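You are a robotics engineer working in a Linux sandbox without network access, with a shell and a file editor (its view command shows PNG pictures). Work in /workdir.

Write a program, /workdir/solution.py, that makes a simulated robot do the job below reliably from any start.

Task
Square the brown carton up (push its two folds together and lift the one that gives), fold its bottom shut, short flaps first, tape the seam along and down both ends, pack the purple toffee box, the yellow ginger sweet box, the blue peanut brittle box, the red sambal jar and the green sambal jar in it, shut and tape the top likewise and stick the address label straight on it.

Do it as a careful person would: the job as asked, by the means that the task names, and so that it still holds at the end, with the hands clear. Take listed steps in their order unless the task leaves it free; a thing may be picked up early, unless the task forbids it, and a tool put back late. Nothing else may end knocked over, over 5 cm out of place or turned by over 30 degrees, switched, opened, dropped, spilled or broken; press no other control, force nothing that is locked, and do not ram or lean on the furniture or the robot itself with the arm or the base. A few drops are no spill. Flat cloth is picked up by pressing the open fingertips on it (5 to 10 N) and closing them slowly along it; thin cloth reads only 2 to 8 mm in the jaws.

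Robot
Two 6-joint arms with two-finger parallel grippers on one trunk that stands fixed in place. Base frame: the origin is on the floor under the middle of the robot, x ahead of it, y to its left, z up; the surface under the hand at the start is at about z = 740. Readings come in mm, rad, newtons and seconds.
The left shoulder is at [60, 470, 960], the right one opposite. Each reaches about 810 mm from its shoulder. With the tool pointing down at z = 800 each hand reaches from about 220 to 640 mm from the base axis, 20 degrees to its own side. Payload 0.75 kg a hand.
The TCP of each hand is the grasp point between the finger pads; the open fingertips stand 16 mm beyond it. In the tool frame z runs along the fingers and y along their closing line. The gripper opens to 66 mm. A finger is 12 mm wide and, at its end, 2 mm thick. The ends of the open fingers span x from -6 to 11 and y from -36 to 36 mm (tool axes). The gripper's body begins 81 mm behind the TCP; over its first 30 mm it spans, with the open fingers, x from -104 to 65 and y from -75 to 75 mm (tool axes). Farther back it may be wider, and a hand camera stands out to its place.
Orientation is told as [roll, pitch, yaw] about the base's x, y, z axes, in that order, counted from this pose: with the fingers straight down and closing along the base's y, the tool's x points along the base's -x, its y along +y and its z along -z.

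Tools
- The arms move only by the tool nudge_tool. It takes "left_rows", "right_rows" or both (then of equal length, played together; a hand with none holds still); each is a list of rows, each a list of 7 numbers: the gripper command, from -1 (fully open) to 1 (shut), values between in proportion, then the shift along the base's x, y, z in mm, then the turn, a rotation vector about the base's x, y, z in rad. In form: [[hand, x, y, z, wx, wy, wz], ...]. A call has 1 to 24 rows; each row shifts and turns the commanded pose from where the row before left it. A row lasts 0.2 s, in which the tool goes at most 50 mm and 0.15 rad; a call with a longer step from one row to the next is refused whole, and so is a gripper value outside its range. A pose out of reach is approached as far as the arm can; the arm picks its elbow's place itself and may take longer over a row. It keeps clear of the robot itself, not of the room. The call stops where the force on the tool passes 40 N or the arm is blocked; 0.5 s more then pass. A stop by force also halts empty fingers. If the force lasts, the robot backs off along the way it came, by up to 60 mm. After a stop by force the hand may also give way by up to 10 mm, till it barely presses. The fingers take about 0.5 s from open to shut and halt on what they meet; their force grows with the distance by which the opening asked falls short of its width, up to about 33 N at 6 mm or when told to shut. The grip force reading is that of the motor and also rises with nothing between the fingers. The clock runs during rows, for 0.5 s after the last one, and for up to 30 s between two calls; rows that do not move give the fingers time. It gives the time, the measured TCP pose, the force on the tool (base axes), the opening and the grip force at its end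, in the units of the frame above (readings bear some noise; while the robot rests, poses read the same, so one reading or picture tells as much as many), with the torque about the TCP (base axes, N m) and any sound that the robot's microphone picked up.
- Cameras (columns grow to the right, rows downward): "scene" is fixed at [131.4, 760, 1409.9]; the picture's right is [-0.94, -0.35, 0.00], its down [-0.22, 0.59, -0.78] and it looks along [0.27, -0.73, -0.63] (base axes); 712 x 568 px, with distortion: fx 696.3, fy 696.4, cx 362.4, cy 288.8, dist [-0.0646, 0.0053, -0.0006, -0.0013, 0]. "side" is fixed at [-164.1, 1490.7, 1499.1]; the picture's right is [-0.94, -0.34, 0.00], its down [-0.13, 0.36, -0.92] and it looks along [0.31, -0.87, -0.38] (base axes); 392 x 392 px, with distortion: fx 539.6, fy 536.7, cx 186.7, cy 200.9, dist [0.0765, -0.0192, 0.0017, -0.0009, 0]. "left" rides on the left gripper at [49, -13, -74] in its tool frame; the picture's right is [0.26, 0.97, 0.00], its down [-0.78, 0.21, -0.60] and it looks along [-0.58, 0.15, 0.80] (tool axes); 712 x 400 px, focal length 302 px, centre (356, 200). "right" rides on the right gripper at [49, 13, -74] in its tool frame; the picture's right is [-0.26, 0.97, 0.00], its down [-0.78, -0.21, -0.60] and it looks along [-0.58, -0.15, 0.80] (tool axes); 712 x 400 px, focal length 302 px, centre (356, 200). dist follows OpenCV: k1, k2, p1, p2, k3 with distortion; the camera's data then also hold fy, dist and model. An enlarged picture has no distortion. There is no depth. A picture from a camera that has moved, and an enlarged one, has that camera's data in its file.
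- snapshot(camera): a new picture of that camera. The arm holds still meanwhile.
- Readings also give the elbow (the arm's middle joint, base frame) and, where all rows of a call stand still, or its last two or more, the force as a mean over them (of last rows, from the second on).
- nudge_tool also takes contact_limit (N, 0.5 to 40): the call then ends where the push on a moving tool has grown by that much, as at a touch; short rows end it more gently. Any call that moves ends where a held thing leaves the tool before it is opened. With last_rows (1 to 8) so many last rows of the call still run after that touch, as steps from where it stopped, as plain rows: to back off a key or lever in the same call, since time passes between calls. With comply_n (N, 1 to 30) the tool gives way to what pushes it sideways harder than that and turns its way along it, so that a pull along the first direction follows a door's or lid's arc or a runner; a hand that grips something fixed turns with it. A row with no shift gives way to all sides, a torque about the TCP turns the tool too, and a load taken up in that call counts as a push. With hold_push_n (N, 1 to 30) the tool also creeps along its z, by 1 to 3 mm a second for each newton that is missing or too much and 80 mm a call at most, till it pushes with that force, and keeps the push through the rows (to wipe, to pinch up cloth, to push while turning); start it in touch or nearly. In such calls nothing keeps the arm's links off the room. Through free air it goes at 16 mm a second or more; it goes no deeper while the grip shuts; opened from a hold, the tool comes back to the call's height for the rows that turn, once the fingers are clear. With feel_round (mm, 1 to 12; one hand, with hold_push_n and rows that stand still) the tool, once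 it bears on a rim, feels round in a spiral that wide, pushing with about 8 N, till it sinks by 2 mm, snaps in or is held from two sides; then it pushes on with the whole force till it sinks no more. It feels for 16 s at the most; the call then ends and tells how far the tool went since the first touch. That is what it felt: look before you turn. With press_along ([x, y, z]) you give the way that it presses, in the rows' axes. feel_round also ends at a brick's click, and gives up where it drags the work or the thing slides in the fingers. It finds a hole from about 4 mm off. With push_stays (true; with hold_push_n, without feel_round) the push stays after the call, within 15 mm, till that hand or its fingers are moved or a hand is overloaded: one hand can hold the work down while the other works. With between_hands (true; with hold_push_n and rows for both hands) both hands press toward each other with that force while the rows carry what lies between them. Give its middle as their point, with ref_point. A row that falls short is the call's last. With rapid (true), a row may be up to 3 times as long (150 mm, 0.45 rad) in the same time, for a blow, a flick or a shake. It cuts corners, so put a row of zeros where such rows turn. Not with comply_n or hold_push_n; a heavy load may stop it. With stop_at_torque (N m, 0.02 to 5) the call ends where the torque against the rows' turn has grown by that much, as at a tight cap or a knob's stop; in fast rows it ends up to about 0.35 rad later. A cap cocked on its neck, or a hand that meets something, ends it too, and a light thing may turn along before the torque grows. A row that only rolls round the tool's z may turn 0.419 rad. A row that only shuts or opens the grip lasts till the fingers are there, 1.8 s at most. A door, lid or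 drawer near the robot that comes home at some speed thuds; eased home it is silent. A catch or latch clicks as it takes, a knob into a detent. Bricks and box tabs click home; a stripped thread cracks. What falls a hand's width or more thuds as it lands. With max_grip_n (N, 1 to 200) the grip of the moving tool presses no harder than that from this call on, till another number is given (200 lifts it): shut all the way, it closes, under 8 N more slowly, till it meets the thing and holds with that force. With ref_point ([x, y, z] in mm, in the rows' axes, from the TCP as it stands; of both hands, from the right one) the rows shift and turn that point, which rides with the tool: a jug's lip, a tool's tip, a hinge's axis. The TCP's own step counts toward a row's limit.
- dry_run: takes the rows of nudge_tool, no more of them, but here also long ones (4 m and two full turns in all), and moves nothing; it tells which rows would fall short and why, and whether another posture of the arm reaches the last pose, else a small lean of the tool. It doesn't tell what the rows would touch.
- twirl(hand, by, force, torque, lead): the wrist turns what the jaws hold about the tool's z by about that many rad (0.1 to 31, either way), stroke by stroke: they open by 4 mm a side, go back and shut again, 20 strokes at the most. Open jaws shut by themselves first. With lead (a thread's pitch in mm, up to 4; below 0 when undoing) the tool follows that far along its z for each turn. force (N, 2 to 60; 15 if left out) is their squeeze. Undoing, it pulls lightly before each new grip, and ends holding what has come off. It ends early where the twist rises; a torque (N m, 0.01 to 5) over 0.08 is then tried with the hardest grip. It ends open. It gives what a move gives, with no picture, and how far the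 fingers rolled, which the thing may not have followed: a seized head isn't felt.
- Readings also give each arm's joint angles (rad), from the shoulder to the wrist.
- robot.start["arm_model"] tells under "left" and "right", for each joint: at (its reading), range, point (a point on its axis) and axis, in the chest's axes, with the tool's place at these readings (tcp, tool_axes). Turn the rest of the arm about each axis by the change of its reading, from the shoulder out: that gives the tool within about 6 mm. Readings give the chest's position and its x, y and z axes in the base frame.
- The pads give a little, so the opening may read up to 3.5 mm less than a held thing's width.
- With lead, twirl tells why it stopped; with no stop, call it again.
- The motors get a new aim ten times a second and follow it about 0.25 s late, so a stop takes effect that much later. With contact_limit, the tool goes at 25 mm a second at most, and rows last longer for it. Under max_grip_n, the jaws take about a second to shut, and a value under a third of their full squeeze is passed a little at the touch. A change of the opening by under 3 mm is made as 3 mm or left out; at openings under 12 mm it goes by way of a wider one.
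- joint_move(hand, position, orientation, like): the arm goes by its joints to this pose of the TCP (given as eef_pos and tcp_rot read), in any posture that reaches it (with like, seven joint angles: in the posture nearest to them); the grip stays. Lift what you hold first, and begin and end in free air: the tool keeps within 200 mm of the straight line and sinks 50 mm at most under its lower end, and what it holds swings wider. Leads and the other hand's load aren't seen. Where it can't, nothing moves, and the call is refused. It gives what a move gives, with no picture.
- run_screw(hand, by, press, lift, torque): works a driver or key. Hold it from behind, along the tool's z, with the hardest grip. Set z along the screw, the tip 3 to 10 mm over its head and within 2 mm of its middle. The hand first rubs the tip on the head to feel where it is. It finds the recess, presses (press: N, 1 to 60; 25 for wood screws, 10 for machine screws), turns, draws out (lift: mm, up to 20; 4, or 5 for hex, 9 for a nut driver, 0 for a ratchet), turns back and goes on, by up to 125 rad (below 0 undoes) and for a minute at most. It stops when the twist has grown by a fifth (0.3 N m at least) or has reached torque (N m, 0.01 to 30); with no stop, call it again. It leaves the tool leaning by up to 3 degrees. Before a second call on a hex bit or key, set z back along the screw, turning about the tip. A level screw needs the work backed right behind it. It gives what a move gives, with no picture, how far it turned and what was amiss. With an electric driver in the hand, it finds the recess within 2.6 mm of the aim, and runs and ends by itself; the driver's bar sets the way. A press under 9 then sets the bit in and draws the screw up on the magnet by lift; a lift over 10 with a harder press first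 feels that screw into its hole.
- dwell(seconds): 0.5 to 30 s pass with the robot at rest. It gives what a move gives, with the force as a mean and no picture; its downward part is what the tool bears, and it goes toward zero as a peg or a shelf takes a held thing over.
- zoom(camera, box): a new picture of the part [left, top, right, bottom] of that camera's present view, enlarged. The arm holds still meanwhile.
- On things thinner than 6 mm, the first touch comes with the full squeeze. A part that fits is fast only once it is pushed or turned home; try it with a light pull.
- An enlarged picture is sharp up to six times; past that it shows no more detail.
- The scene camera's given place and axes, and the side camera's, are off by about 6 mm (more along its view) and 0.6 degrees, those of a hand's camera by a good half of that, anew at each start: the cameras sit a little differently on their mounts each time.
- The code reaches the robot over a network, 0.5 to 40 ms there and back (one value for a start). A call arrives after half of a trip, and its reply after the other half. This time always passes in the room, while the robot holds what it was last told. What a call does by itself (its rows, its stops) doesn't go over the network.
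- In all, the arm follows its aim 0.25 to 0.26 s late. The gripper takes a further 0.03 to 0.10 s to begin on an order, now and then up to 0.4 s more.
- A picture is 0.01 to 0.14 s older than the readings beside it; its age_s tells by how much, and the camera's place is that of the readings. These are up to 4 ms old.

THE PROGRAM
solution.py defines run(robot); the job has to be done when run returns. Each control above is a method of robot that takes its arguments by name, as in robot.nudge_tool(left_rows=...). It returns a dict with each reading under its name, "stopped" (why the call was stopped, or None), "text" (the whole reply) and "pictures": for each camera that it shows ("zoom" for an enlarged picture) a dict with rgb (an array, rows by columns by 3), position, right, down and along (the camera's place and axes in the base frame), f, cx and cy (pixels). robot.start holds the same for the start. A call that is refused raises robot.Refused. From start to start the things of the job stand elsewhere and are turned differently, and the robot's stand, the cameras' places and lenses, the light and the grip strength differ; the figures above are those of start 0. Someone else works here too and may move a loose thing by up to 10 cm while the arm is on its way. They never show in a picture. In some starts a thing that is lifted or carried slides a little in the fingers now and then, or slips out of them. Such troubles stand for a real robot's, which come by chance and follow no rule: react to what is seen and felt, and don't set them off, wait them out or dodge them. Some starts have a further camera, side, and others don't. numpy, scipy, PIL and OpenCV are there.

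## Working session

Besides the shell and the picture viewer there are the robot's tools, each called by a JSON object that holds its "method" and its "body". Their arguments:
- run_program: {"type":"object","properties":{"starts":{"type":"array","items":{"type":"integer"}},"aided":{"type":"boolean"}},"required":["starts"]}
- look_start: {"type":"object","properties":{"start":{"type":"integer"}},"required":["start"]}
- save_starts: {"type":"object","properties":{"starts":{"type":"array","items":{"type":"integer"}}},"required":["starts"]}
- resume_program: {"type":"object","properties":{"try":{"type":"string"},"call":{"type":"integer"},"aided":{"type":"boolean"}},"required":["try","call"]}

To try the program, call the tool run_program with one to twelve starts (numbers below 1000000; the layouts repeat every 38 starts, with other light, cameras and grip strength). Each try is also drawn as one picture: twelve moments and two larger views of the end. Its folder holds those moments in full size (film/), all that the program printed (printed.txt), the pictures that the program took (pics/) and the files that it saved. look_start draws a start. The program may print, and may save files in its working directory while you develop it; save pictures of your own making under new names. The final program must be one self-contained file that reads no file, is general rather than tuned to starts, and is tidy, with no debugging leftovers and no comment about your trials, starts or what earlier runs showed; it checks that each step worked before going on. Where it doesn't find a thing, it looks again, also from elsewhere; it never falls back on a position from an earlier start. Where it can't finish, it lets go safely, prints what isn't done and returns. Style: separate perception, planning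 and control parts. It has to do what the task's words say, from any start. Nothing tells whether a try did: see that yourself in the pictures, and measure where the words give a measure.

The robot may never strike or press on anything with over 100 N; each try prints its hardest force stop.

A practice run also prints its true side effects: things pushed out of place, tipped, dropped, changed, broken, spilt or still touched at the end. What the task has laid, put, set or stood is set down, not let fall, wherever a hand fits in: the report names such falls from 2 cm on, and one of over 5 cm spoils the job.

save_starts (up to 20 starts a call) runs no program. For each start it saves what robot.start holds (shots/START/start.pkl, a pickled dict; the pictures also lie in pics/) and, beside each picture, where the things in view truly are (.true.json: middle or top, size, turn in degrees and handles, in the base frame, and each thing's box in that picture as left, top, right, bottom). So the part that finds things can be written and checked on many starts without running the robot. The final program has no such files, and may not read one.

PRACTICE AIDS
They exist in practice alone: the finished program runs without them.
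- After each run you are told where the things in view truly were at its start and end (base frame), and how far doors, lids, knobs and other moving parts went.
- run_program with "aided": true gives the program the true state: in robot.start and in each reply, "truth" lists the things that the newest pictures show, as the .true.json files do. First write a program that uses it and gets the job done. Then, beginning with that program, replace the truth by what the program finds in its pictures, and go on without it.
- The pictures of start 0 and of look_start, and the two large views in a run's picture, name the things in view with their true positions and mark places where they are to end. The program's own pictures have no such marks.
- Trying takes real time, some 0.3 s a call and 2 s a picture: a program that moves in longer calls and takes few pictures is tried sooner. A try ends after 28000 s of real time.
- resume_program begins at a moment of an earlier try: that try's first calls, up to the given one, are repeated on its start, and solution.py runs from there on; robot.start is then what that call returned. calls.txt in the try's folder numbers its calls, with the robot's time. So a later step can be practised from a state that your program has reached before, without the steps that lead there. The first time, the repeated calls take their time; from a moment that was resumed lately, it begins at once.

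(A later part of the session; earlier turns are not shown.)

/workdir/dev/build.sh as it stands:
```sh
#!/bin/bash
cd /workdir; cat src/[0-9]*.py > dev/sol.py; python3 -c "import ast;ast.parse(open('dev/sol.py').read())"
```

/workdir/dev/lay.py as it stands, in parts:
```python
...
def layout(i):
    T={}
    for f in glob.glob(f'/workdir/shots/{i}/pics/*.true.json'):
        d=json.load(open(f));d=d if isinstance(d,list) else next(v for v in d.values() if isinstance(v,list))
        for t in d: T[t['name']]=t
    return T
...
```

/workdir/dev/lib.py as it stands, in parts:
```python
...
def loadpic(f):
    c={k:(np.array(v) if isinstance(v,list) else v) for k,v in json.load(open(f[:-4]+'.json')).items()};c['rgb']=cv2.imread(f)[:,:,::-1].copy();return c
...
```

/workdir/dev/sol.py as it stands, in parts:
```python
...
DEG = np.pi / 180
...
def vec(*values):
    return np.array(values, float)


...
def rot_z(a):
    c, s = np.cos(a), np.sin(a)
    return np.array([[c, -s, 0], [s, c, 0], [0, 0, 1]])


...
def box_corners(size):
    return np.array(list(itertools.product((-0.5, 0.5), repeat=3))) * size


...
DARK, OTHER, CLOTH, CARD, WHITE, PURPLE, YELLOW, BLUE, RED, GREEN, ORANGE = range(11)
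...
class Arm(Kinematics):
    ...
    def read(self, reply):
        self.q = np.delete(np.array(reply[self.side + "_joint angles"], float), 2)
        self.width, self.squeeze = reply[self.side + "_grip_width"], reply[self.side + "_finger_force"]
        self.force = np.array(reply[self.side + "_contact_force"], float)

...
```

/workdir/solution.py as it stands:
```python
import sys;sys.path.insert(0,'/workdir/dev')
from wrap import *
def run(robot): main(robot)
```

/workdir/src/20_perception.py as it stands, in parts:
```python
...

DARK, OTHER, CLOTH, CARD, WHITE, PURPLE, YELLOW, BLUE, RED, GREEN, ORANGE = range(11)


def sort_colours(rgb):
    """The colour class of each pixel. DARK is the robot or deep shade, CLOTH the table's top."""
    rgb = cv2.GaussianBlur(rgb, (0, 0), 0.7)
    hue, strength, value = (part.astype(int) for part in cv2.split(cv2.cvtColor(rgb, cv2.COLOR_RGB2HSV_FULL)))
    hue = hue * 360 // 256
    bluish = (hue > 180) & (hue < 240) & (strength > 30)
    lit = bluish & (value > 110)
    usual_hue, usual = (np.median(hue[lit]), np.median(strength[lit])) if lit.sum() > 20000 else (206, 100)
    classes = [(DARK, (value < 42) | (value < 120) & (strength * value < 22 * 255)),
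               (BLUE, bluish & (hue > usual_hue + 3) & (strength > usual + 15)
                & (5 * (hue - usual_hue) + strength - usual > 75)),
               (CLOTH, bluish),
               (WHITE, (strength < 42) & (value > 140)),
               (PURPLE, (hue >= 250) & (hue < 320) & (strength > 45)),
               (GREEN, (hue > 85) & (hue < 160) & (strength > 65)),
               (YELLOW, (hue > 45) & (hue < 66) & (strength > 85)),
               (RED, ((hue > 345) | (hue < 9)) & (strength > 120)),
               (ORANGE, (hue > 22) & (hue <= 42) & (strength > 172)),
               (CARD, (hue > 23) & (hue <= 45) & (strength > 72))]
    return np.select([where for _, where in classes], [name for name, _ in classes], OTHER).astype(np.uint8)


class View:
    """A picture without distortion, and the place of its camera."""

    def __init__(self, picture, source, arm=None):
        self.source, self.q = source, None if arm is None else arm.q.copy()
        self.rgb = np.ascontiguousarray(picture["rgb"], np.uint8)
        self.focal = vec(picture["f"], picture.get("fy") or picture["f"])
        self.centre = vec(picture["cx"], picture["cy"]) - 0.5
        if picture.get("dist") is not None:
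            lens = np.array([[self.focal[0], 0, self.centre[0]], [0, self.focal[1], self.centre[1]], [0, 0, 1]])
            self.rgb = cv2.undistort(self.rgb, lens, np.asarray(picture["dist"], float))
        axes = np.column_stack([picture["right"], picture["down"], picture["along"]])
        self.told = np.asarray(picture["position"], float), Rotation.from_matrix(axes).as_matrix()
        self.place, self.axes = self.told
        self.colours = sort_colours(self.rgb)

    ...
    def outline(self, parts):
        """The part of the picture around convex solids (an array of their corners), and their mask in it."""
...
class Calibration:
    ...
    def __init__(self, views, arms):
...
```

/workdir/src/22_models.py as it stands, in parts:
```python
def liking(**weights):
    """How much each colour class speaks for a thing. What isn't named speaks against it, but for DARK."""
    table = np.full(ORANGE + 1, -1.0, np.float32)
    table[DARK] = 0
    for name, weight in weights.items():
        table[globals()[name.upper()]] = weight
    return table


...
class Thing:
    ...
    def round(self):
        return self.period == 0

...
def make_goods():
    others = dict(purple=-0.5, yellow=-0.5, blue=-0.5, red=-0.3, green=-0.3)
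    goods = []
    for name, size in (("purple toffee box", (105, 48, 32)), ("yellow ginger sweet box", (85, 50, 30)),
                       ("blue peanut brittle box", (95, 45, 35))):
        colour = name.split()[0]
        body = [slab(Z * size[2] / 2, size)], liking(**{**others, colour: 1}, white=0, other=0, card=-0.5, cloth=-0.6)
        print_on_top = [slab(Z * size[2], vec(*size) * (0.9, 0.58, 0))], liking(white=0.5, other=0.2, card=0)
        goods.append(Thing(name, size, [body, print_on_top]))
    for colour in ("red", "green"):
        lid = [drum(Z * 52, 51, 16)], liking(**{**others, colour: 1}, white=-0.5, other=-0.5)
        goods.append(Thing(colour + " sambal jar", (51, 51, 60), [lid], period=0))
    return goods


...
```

```bash
cd /workdir; cat dev/t2.py; cat dev/t3.py; cat dev/lay.py; cat dev/l.sh dev/last.sh dev/c.sh; cat dev/steps.py; ls shots | head -50 | tr '\n' ' '
```

```text
from wrap import *
def errs(V,T,only=None):
    tb=find_table(V);o='';E=[]
    for g,n in ([(g,g.name) for g in make_goods()]+[(make_gun(),'red tape gun'),(make_label(),'address label'),(make_blank(),'brown carton')])[:only]:
        ok=g.locate(V,tb if 'label' not in n else ((450,-600),(850,-150)));c=vec(*T[n]['centre'])+(heading(T[n]['yaw']*DEG)*85 if n=='brown carton' else 0)
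        o+=f" |{n[:5]} {g.found[1]:.2f}"
        if ok: o+=f" {(g.place-c)[:2]} {wrap(g.yaw-T[n]['yaw']*DEG,g.period or 1e-6)/DEG:.0f}";E.append((g.place-c)[:2])
    return o,np.array(E)
if __name__=='__main__':
  for s in (0,3,9,13,26,36):
    V,T,P=pickle.load(open(f'sv{s}.pkl','rb'))
    for v in V: v.colours=sort_colours(v.rgb)
    t=time.time();print(s,errs(V,T)[0],f'{time.time()-t:.1f}s')
from wrap import *
ims=[]
for s in (0,36,9):
    V,T,P=pickle.load(open(f'sv{s}.pkl','rb'));n='yellow ginger sweet box';c=vec(*T[n]['centre']);row=[]
    for v in sorted(V,key=lambda v:norm(v.place-c)):
        u,d=v.project(c);u=u.astype(int)
        if v.colours_at(c+box_corners((40,40,0))).min()==DARK or len(row)>4: continue
        im=np.pad(v.rgb,((70,70),(70,70),(0,0)))[u[1]:u[1]+140,u[0]:u[0]+140];row.append(cv2.resize(im[:,:,::-1],(180,180)))
    ims.append(np.hstack(row+[row[0]*0]*(5-len(row))))
cv2.imwrite('v.png',np.vstack(ims))
import lib,json
R={}
for i in range(38):
  for cam in ('scene','left','right'):
    f=f'/workdir/shots/{i}/pics/000_{cam}.png';v=View(lib.loadpic(f),cam);T=__import__('lay').layout(i);h=cv2.cvtColor(cv2.GaussianBlur(v.rgb,(0,0),.7),cv2.COLOR_RGB2HSV_FULL).astype(float);h[...,0]*=360/256
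    m=v.colours==CLOTH
    if m.sum()>5000: R.setdefault('table',[]).append(np.median(h[m],0))
    for nm,sz,lo,hi in (('brown carton',(200,200,10),15,70),('yellow ginger sweet box',(85,50,30),15,70)):
        w,mk=v.outline(np.array([box_corners(sz)@rot_z(T[nm]['yaw']*DEG).T+T[nm]['centre']]));p=h[w][mk>0];p=p[(p[:,0]>lo)&(p[:,0]<hi)&(p[:,1]>70)&(p[:,2]>60)]
        if len(p)>600: R.setdefault(nm,[]).append(np.r_[np.percentile(p[:,0],[20,80]),np.percentile(p[:,1],[20,80])])
for k,r in R.items(): print(k,len(r),*[np.percentile(np.array(r)[:,j],[0,5,50,95,100]) for j in range(len(r[0]))])
from lib import *
import glob,pickle
def layout(i):
    T={}
    for f in glob.glob(f'/workdir/shots/{i}/pics/*.true.json'):
        d=json.load(open(f));d=d if isinstance(d,list) else next(v for v in d.values() if isinstance(v,list))
        for t in d: T[t['name']]=t
    return T
if __name__=='__main__':
    ims=[];k=.17
    COL={'purple':(160,40,140),'yellow':(0,220,240),'blue':(255,90,0),'red s':(0,0,230),'green':(0,170,0),'red t':(0,120,255),'addre':(255,255,255),'label':(60,60,60),'carton l':(200,200,200)}
    px=lambda P:np.round(np.c_[(580-P[:,1])*k,(880-P[:,0])*k]).astype(np.int32)
    def rect(c,sx,sy,yaw): return px(A(*c[:2])+np.array([[1,1],[1,-1],[-1,-1],[-1,1]])*A(sx,sy)/2@Rz(yaw*D)[:2,:2].T)
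    for i in range(38):
        T=layout(i);im=np.full((125,215,3),140,np.uint8);im[int((880-180)*k):]=40
        for n,t in T.items():
            if n=='brown carton': cv2.fillPoly(im,[rect(A(*t['centre'])+Rz(t['yaw']*D)@A(85,0,0),410,271,t['yaw'])],(70,120,160))
        for n,t in T.items():
            for key,c in COL.items():
                if n.startswith(key): cv2.fillPoly(im,[rect(t['centre'],*t['size'][:2],t['yaw'])],c)
        cv2.putText(im,str(i),(2,12),0,.4,(0,0,0),1);ims.append(np.pad(im,((1,1),(1,1),(0,0))))
    ims+=[ims[0]*0]*4
    cv2.imwrite('v.png',np.vstack([np.hstack(ims[r*7:r*7+7]) for r in range(6)]))
    S=[pickle.load(open(f'/workdir/shots/{i}/start.pkl','rb')) for i in range(38)]
    print(np.ptp([s['chest position'] for s in S],axis=0),np.ptp([s['arm_model']['left']['point'][1] for s in S],axis=0),sum('side' in s['pictures'] for s in S))
    print(np.array([s['left_eef_pos']+s['right_eef_pos'] for s in S]).min(0),np.array([s['left_eef_pos']+s['right_eef_pos'] for s in S]).max(0))
cd /workdir; d=$(ls -d runs/* | tail -1); cat $d/log.txt | cut -c1-${1:-220}; grep -A20 Traceback $d/printed.txt|tail -8; tail -1 $d/calls.txt
#!/bin/bash
# last.sh [cols] [width] [glob]
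cd /workdir; d=$(ls -d runs/* | tail -1); echo $d; cat $d/log.txt; grep -A20 Traceback $d/printed.txt
rm -f dev/v.png; f=$(ls $d/pics/${3:-*}.png 2>/dev/null| grep -v '/000_'); [ -n "$f" ] && python3 dev/cat.py dev/v.png ${1:-3} ${2:-500} $f; true
cd /workdir; d=${2:-$(ls -d runs/* | tail -1)}; tail -${1:-30} $d/calls.txt | awk '{printf "%s:%s%s ",$1,$2,substr($4,1,1)}'; echo
from lib import *
def th_true(b):
    b.snap('scene');T=b.truth;c=T['brown carton']
    w=[T[n]['now'] if 'back' not in n else 180-T[n]['now'] for n in ('brown carton left wall','brown carton right wall','brown carton back wall') if n in b.fresh]
    return f"C{A(*c['centre'])} {c['yaw']:.0f} t{c['tilt']} th{w[0] if w else -1:.0f}"
import time
def square(b,top=144,shift=100,el=50,P0=25):
    b.quiet=True;h='right';T0=time.time()
    c=b.truth['brown carton'];C=A(*c['centre']);u=Rz(c['yaw']*D)@A(1,0,0);v=np.cross(Z,u)
    RL=frame(u*np.cos(el*D)-Z*np.sin(el*D),x=-v)
    RR=lambda e:frame(-u*np.cos(e*D)-Z*np.sin(e*D),x=-v)
    L=C-u*135;L[2]=745;Rr=C+u*312;Rr[2]=745;er=78
    b.g['left']=b.g['right']=1
    jgo(b,{'left':(tip2tcp(L+Z*70,RL),RL),'right':(tip2tcp(Rr+Z*70,RR(er)),RR(er))})
    settle(b,{'left':(tip2tcp(L+Z*14,RL),RL),'right':(tip2tcp(Rr+Z*14,RR(er)),RR(er))},n=1)
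    zl=land(b,'left');toz(b,'left',zl+1);b.rel('left',u*18);zl=land(b,'left',9)
    zr=land(b,h);toz(b,h,zr+3)
    for i in range(20):
        f=b.F(h)@u
        if f>P0-2: break
        b.rel(h,-u*(5 if f<4 else 10)+Z*np.clip(zr+3-b.p(h)[2]+(b.F(h)[2]*.3 if f>4 else 0),-2,2))
    off=A(0,0,16)
    tip=lambda:b.p(h)+b.R(h)@off
    ltip=lambda:b.p('left')+b.R('left')[:,2]*16
    arc=lambda t:170*(u*np.cos(t*D)+Z*np.sin(t*D))
    H0=tip()-arc(2);L0=ltip();H=H0;sh=0;e0=er;left=True
    def ang(): d=tip()-H;return np.arctan2(d@Z,d@u)/D
    def step(dt,P,dirn,e=None,s2=None):
        nonlocal e0,sh,H
        t=ang();e=e0 if e is None else e;s2=sh if s2 is None else s2
        d=arc(t+dt)-arc(t)-v*((tip()-H)@v)*.4
        if P: d-=dirn*np.clip((P-b.F(h)@dirn)*(1.2-.8*abs(dirn[2])),-10,6)
        else: d+=.5*(H+arc(t)-tip())
        W={}
        if left:
            dl=u*(s2-sh);err=L0+u*sh-ltip();d=d+dl
            W['left']=[(b.cmd['left'][0]+dl+.3*(err-Z*err[2])+Z*np.clip((b.F('left')[2]-5)*.3,-2,2),None)];sh=s2
        p,R=b.cmd[h];Q=RR(e)@RR(e0).T;W[h]=[(p+R@off+d-Q@R@off,Q@R)];e0=e
        b.path(W,step=15,astep=.06)
        if left: H=H0+(ltip()-L0)*A(1,1,0)
    def log(): print(f"{ang():.0f} r{np.linalg.norm(tip()-H):.0f} F{b.F(h)@u:.0f},{b.F(h)[2]:.0f} L{ltip()-L0} {b.F('left')[2]:.0f}",th_true(b))
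    for i in range(30):
        t=ang()
        if t>80: break
        step(3 if t<10 else min(9,83-t),P0 if t<8 else 11 if t<45 else 0,arc(t)/170,s2=np.interp(t,(14,60),(0,shift)))
        if i%3==2: log()
    log()
    for i in range(6): step(-11,0,None)
    b.rel(h,u*35);log()
    b.rel(h,Z*30+u*20);er=e0=58;off=A(0,33*np.sign(RR(er)[:,1]@u),16);H0=H0+Z*8-u*4;H=H+Z*8-u*4
    b.g[h]=-1;P=H+arc(12)+u*25;P[2]=H0[2]+12
    settle(b,{h:(P-RR(er)@off,RR(er))},n=1)
    for i in range(15):
        f=b.F(h)@u
        if f>10: break
        b.rel(h,-u*8)
    log()
    for i in range(40):
        t=ang()
        if t>top: break
        if left and t>83:
            b.rel('left',-u*25+Z*20);b.rel('left',-u*130+Z*150);left=False
        step(min(8,top+1.5-t,86-t if left else 9),12 if t<70 else 15 if t<100 else 9,arc(min(t,90))/170,e=np.interp(t,(60,130),(58,75)))
        if i%2: log()
    for i in range(8):
        step(-9,5,Z)
        if ang()<95: break
    log()
    b.rel(h,Z*70+u*15);print(th_true(b),time.time()-T0)
0 1 10 11 12 13 14 15 16 17 18 19 2 20 21 22 23 24 25 26 27 28 29 3 30 31 32 33 34 35 36 37 4 5 6 7 8 9 
```

View /workdir/start0/pics/000_scene.png

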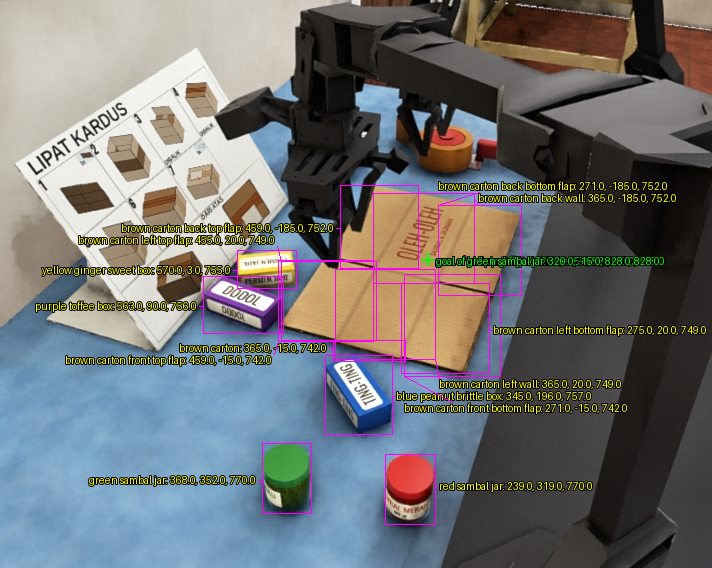

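```bash
cd /workdir/dev; cat > t3.py <<'E'
from wrap import *
import lib,json,lay
R={}
def pix(v,T,nm,sz,lo,hi):
    h=cv2.cvtColor(cv2.GaussianBlur(v.rgb,(0,0),.7),cv2.COLOR_RGB2HSV_FULL).astype(float);h[...,0]*=360/256
    w,mk=v.outline(np.array([box_corners(sz)@rot_z(T[nm]['yaw']*DEG).T+T[nm]['centre']]));p=h[w][mk>0];ok=(p[:,0]>lo)&(p[:,0]<hi)&(p[:,1]>70)&(p[:,2]>60)
    return v.rgb[w][mk>0][ok].astype(float),p[ok]
for i in range(38):
  for cam in ('scene','left','right'):
    f=f'/workdir/shots/{i}/pics/000_{cam}.png';v=View(lib.loadpic(f),cam);T=lay.layout(i)
    c,ch=pix(v,T,'brown carton',(200,200,10),15,70)
    if len(c)<1500: continue
    m=np.median(c/c[:,1:2],0);R.setdefault('card',[]).append(m*100)
    v.rgb=np.clip(v.rgb*(vec(1.27,1,.63)/m),0,255).astype(np.uint8)
    c,ch=pix(v,T,'brown carton',(200,200,10),15,70);R.setdefault('cardh',[]).append(np.r_[np.percentile(ch[:,0],[5,95]),np.percentile(ch[:,1],[5,95])])
    y,p=pix(v,T,'yellow ginger sweet box',(85,50,30),15,80)
    if len(p)>600: R.setdefault('yel',[]).append(np.r_[np.percentile(p[:,0],[30,80]),np.percentile(p[:,1],[20,80])])
    h=cv2.cvtColor(v.rgb,cv2.COLOR_RGB2HSV_FULL).astype(float);h[...,0]*=360/256;m=v.colours==CLOTH
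    if m.sum()>5000: R.setdefault('table',[]).append(np.median(h[m],0))
for k,r in R.items(): print(k,len(r),*[np.percentile(np.array(r)[:,j],[0,5,50,95,100]) for j in range(len(r[0]))])
E
python3 t3.py
```

```text
/workdir/dev/t3.py:13: RuntimeWarning: divide by zero encountered in divide
  m=np.median(c/c[:,1:2],0);R.setdefault('card',[]).append(m*100)
/workdir/dev/t3.py:13: RuntimeWarning: invalid value encountered in divide
  m=np.median(c/c[:,1:2],0);R.setdefault('card',[]).append(m*100)
/workdir/dev/t3.py:14: RuntimeWarning: invalid value encountered in cast
  v.rgb=np.clip(v.rgb*(vec(1.27,1,.63)/m),0,255).astype(np.uint8)
Traceback (most recent call last):
  File "/workdir/dev/t3.py", line 15, in <module>
    c,ch=pix(v,T,'brown carton',(200,200,10),15,70);R.setdefault('cardh',[]).append(np.r_[np.percentile(ch[:,0],[5,95]),np.percentile(ch[:,1],[5,95])])
                                                                                          ~~~~~~~~~~~~~^^^^^^^^^^^^^^^^
IndexError: index -1 is out of bounds for axis 0 with size 0
```

```bash
cd /workdir/dev; sed -i 's|m=np.median(c/c\[:,1:2\],0)|m=np.median(c/(c[:,1:2]+.01),0)|' t3.py; python3 t3.py 2>&1 | tail -8
```

```text
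card 109 [108.7 117.1 125.7 136.6 142.4] [100. 100. 100. 100. 100.] [56.9 59.  63.9 69.8 73.4]
cardh 109 [30.9 32.3 33.8 33.8 33.8] [35.2 35.2 36.6 38.  42.2] [ 93. 112. 122. 125. 126.] [132.  132.4 134.  141.  155. ]
yel 54 [36.6 38.  44.3 50.6 53.4] [39.4 47.3 50.6 59.1 64.7] [ 81.   85.7 112.3 143.1 211. ] [139.  160.3 195.5 219.3 224. ]
table 109 [174.4 196.  203.9 206.7 206.7] [ 32.   49.4  86.  105.6 110. ] [132.  143.8 172.  202.  231. ]
```

```bash
cd /workdir; python3 - <<'E'
import re
p='src/20_perception.py';s=open(p).read()
s=s.replace('''def sort_colours(rgb):
    """The colour class of each pixel. DARK is the robot or deep shade, CLOTH the table's top."""
    rgb = cv2.GaussianBlur(rgb, (0, 0), 0.7)
    hue, strength, value = (part.astype(int) for part in cv2.split(cv2.cvtColor(rgb, cv2.COLOR_RGB2HSV_FULL)))
    hue = hue * 360 // 256
''','''def hues(rgb):
    """Hue in degrees, strength and value up to 255."""
    hue, strength, value = cv2.split(cv2.cvtColor(cv2.GaussianBlur(rgb.astype(np.float32), (0, 0), 0.7), cv2.COLOR_RGB2HSV))
    return hue, strength * 255, value


def white_balance(views):
    """The gains for red, green and blue that give brown card its usual colour."""
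    card = []
    for view in views:
        hue, strength, value = hues(view.rgb)
        card.append(view.rgb[(hue > 22) & (hue < 52) & (strength > 70) & (strength < 165) & (value > 80) & (value < 245)])
    card = np.vstack(card).astype(float) + 0.5
    if len(card) < 3000:
        return np.ones(3)
    return np.clip(vec(1.26, 1, 0.635) / np.median(card / card[:, 1:2], axis=0), 0.85, 1.18)


def sort_colours(rgb):
    """The colour class of each pixel. DARK is the robot or deep shade, CLOTH the table's top."""
    hue, strength, value = hues(rgb)
''')
s=s.replace("(YELLOW, (hue > 45) & (hue < 66) & (strength > 85))","(YELLOW, (hue > 42) & (hue < 68) & (strength > 80))")
s=s.replace("(CARD, (hue > 23) & (hue <= 45) & (strength > 72))","(CARD, (hue > 23) & (hue <= 42) & (strength > 72))")
s=s.replace("def __init__(self, picture, source, arm=None):","def __init__(self, picture, source, arm=None, gains=1.0):")
s=s.replace("self.colours = sort_colours(self.rgb)","self.colours = sort_colours(self.rgb * gains)")
open(p,'w').write(s)
p='src/22_models.py';s=open(p).read()
s=s.replace('''def liking(**weights):
    """How much each colour class speaks for a thing. What isn't named speaks against it, but for DARK."""
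    table = np.full(ORANGE + 1, -1.0, np.float32)
    table[DARK] = 0
    for name, weight in weights.items():
        table[globals()[name.upper()]] = weight
    return table
''','''def liking(**weights):
    """How much each colour class speaks for a thing. What isn't named speaks against it, but for DARK."""
    return np.array([{"dark": 0, **weights}.get(name, -1) for name in COLOURS], np.float32)
''')
s=s.replace("white=0, other=0, card=-0.5, cloth=-0.6)","white=0, other=0, card=-0.5, cloth=-0.6,\n                                                      orange=0.7 if colour == \"yellow\" else -1)")
open(p,'w').write(s)
p='src/20_perception.py';s=open(p).read()
s=s.replace('''DARK, OTHER, CLOTH, CARD, WHITE, PURPLE, YELLOW, BLUE, RED, GREEN, ORANGE = range(11)''','''COLOURS = ("dark", "other", "cloth", "card", "white", "purple", "yellow", "blue", "red", "green", "orange")
DARK, OTHER, CLOTH, CARD, WHITE, PURPLE, YELLOW, BLUE, RED, GREEN, ORANGE = range(len(COLOURS))''')
open(p,'w').write(s)
p='dev/t2.py';s=open(p).read()
s=s.replace("    for v in V: v.colours=sort_colours(v.rgb)\n","    G={k:white_balance([v for v in V if v.source==k]) for k in ('left','right','scene')};print({k:(g*100).round() for k,g in G.items()})\n    for v in V: v.colours=sort_colours(v.rgb*G[v.source])\n")
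open(p,'w').write(s)
E
bash dev/build.sh; cd dev; python3 t2.py
```

```text
{'left': array([ 97., 100., 100.]), 'right': array([ 97., 100.,  99.]), 'scene': array([102., 100.,  96.])}
0  |purpl 0.88 [2.1 2.7] -1 |yello 0.83 [3.6 3.8] -1 |blue  0.80 [1.1 1.2] 0 |red s 0.94 [-0.3  1.5] 0 |green 0.94 [-0.3  1.7] 0 |red t 0.99 [7.2 3.2] 0 |addre 0.94 [6.5 4.7] -0 |brown 0.97 [3.9 1.7] 0 6.9s
{'left': array([105., 100.,  97.]), 'right': array([ 99., 100., 100.]), 'scene': array([101., 100.,  99.])}
3  |purpl 0.95 [ 3.8 -3.2] -1 |yello 0.98 [ 5.1 -3.5] -0 |blue  0.77 [ 2.7 -3.7] -0 |red s 0.97 [ 3.7 -1. ] -0 |green 0.94 [ 4.1 -2.4] -0 |red t 0.96 [-0.3 -5.1] 0 |addre 0.94 [-1.8 -7.4] -1 |brown 0.96 [ 2.2 -4.6] -0 8.5s
{'left': array([ 97., 100.,  99.]), 'right': array([ 98., 100., 104.]), 'scene': array([ 99., 100.,  99.])}
9  |purpl 0.94 [-2.   2.6] 0 |yello 0.91 [-3.7  1. ] -1 |blue  0.84 [-3.3  1.1] 1 |red s 0.94 [-2.5  0.4] 0 |green 0.96 [-4.9  0.1] 0 |red t 0.98 [2.3 3.8] 0 |addre 0.97 [0.2 3.9] -0 |brown 0.97 [-0.7 -0.4] -0 8.8s
{'left': array([102., 100., 103.]), 'right': array([103., 100., 100.]), 'scene': array([103., 100., 102.])}
13  |purpl 0.94 [-3.2 -0.9] -0 |yello 0.86 [-2.8 -0.2] 0 |blue  0.84 [-1.8 -1. ] -0 |red s 0.96 [-2.4  0.1] -0 |green 0.92 [-2.6 -0.7] 0 |red t 0.99 [-1.4 -1.1] -0 |addre 0.98 [-1.3 -1.5] -1 |brown 0.97 [-1.3 -1.9] -1 6.1s
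{'left': array([106., 100.,  92.]), 'right': array([102., 100.,  95.]), 'scene': array([103., 100.,  95.])}
26  |purpl 0.88 [-4.9  3.7] 0 |yello 0.95 [-5.7  3.9] 1 |blue  0.87 [-6.4  5.1] -1 |red s 0.94 [-4.8  4.7] 0 |green 0.94 [-5.3  2.9] 0 |red t 0.99 [2.8 5.3] 1 |addre 0.95 [-0.2  8.5] 0 |brown 0.96 [-1.7  3.9] 1 6.2s
{'left': array([ 94., 100., 101.]), 'right': array([103., 100.,  93.]), 'scene': array([107., 100.,  92.])}
36  |purpl 0.93 [3.4 3.5] 1 |yello 0.88 [3.9 3.7] 2 |blue  0.84 [6.2 1.8] -2 |red s 0.96 [3.5 3.3] -0 |green 0.94 [3.2 2.2] -0 |red t 0.98 [10.9  3.8] 1 |addre 0.80 [139.4 144.1] -38 |brown 0.97 [5.9 2.2] 0 6.6s
```

```bash
cd /workdir; python3 dev/lay.py >/dev/null 2>&1 || (cd dev; python3 lay.py); ls -la dev/v.png v.png 2>/dev/null; cat runs/030_start*/solution.py | head -70
```

```text
-rw-r--r-- 1 agent agent 708031 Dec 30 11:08 dev/v.png
-rw-r--r-- 1 agent agent  72160 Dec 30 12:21 v.png
import sys;sys.path.insert(0,'/workdir/dev')
from lib import *
def run(robot):
    b=boot(robot);h='left';cam=b.snap('scene');b.g[h]=1
    c=b.truth['brown carton'];C=A(*c['centre']);u=Rz(c['yaw']*D)@A(1,0,0);v=np.cross(Z,u)
    M0=C+u*13+Z*87
    p0,R=b.cmd[h];yaw=-45*D-c['yaw']*D
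    def pose(s):
        Q=Rz(yaw*np.clip(2*s-1,0,1))@rv(-u*90*D*min(1,s*1.5));M=M0+(A(360,-50,876)-M0)*s+Z*(90*np.sin(np.pi*min(s*1.5,1))+50*min(1,s*4))
        return (M+Q@(p0-M0),Q@R)
    b.path({h:[pose(k/24) for k in range(1,25)]},astep=.14,step=45)
    b.rel(h,-Z*52,step=10);b.grip(h,-1);b.rel(h,Z*70);b.snap('scene');b.carton()
    M,s,n,w=box_true(b);print(M,s,n,w);sd={'left':-1,'right':1}
    def fp(h,a,r=68):
        o=s*sd[h];H=M+o*120+Z*47;lean=np.interp(a,(60,130),(32,18))*D
        R=frame(-Z*np.cos(lean)-o*np.sin(lean),x=-o)
        t=H+r*(Z*np.cos(a*D)-o*np.sin(a*D))+3.7*(o*np.cos(a*D)+Z*np.sin(a*D))
        return t-R@A(np.interp(a,(60,120),(11,-6)),0,16),R
    b.g={h:1 for h in SH}
    jgo(b,{h:(fp(h,-20)[0]+Z*70,fp(h,-20)[1]) for h in SH})
    settle(b,{h:fp(h,-20) for h in SH},n=1)
    a0=-20
    for a1 in (15,50,90,20,140,60):
        b.path({h:[fp(h,a) for a in np.linspace(a0,a1,int(abs(a1-a0)/7)+1)[1:]] for h in SH});a0=a1
        b.zoom_at('scene',M+Z*50,200,cam);b.carton()
    b.take(robot.dwell(seconds=20));b.snap('scene');b.carton()
```

View /workdir/v.png

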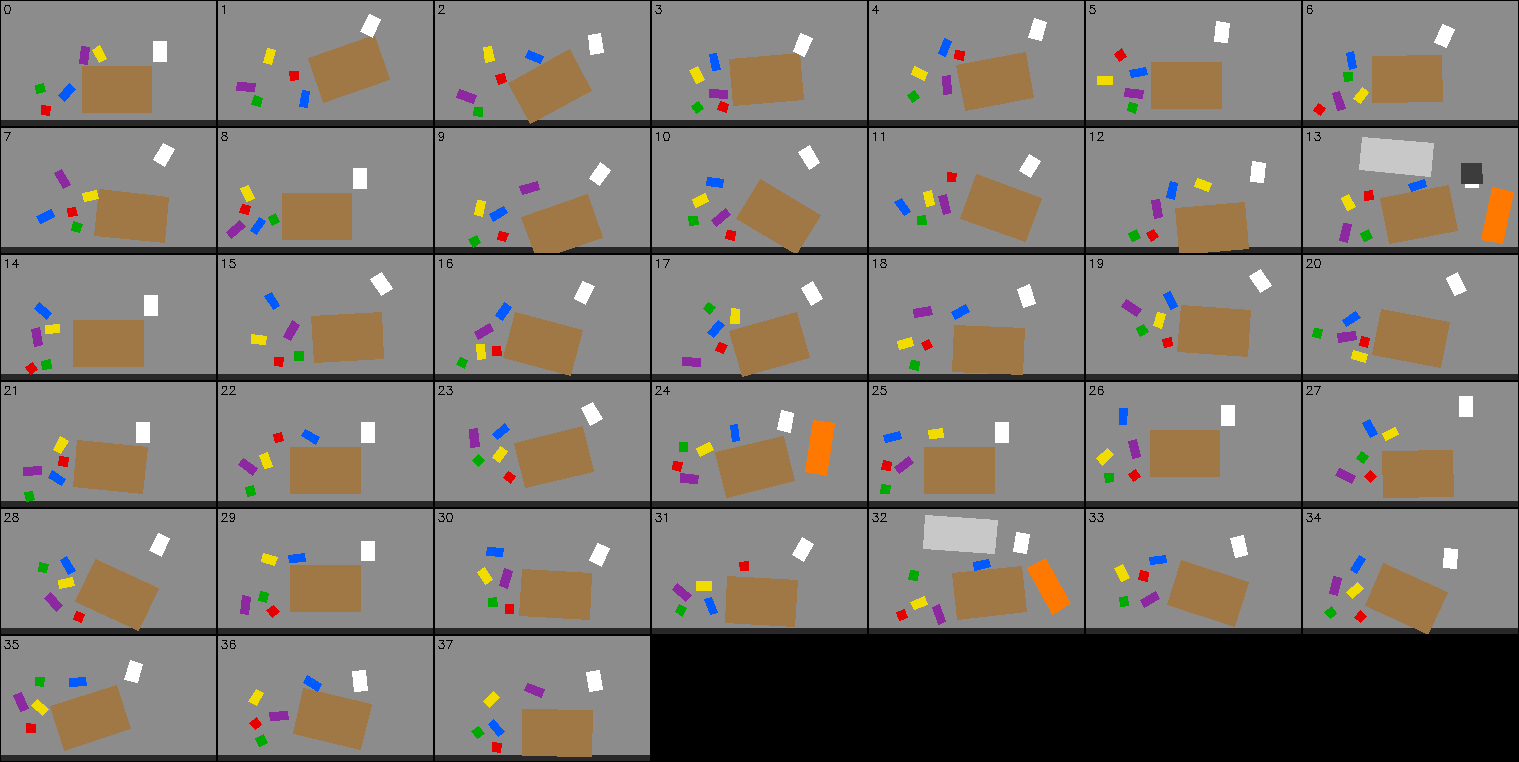

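```bash
cd /workdir; rm v.png; cat runs/028_start*/solution.py; cat runs/033_start*/solution.py
```

```text
import sys;sys.path.insert(0,'/workdir/dev')
from lib import *
def run(robot):
    b=boot(robot);b.show();h='left'
    b.g[h]=-1
    b.path({'right':[(b.p('right')+Z*60,None),(A(330,-350,1050),R0)]},step=45,astep=.14)
    cam=b.snap('scene');b.carton()
    c=b.truth['brown carton'];C=A(*c['centre']);u=Rz(c['yaw']*D)@A(1,0,0);v=np.cross(Z,u)
    M0=C+u*13+Z*87;G=C+u*26-v*116+Z*171.5;a=30
    R=frame(v*np.cos(a*D)+u*np.sin(a*D),x=-u)
    b.go(h,b.p(h)+Z*100,step=45)
    jgo(b,{h:(G-v*70+Z*60-u*100,R)})
    settle(b,{h:(G-v*60,R)},n=1);b.snap(h)
    settle(b,{h:(G,R)},n=1);b.snap(h)
    b.grip(h,1);b.zoom_at('scene',M0,230,cam);b.carton()
    p0,R=b.cmd[h];yaw=-30*D-c['yaw']*D
    def pose(s):
        Q=Rz(yaw*np.clip(2*s-1,0,1))@rv(-u*90*D*min(1,s*1.5));M=M0+(A(390,-40,876)-M0)*s+Z*(90*np.sin(np.pi*min(s*1.5,1))+50*min(1,s*4))
        return (M+Q@(p0-M0),Q@R)
    for s0 in (0,1/3,2/3):
        b.path({h:[pose(s0+k/3/10) for k in range(1,11)]});b.zoom_at('scene',M0+Z*70,260,cam);b.carton()
    b.rel(h,-Z*50,step=10);b.zoom_at('scene',M0+Z*70,260,cam);b.carton()
    b.grip(h,-1);b.rel(h,Z*80);b.zoom_at('scene',M0+Z*70,260,cam);b.carton();allc(b)
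import sys;sys.path.insert(0,'/workdir/dev')
from lib import *
def run(robot):
    b=boot(robot);cam=b.snap('scene')
    M,s,n,w=box_true(b);print(M,s,n,w);sd={'left':-1,'right':1};d=Rz(w*D)@s;o0=np.cross(d,Z)
    def fp(h,a,r=66):
        o=unit(o0+s)*sd[h];H=M+s*sd[h]*120+Z*47;lean=np.interp(a,(0,60,130),(10,26,22))*D
        R=frame(-Z*np.cos(lean)-o*np.sin(lean),x=n if h=='right' else -n)
        R=frame(R[:,2],y=o*np.sign(R[:,1]@o))
        t=H+r*(Z*np.cos(a*D)-o*np.sin(a*D))+3.7*(o*np.cos(a*D)+Z*np.sin(a*D))
        return t-R@A(2,16*np.sign(R[:,1]@o),16),R
    b.g={h:0.03 for h in SH}
    for h in SH: print(path_margin(h,[fp(h,a) for a in range(-10,100,10)]))
    P={h:fp(h,-8) for h in SH}
    jgo(b,{h:(P[h][0]+Z*42,P[h][1]) for h in SH})
    settle(b,P,n=1)
    a0=-8
    for a1 in (10,20,35,60,90,20):
        b.path({h:[fp(h,a) for a in np.linspace(a0,a1,int(abs(a1-a0)/7)+1)[1:]] for h in SH});a0=a1
        b.zoom_at('scene',M+Z*50,200,cam);b.carton()
```

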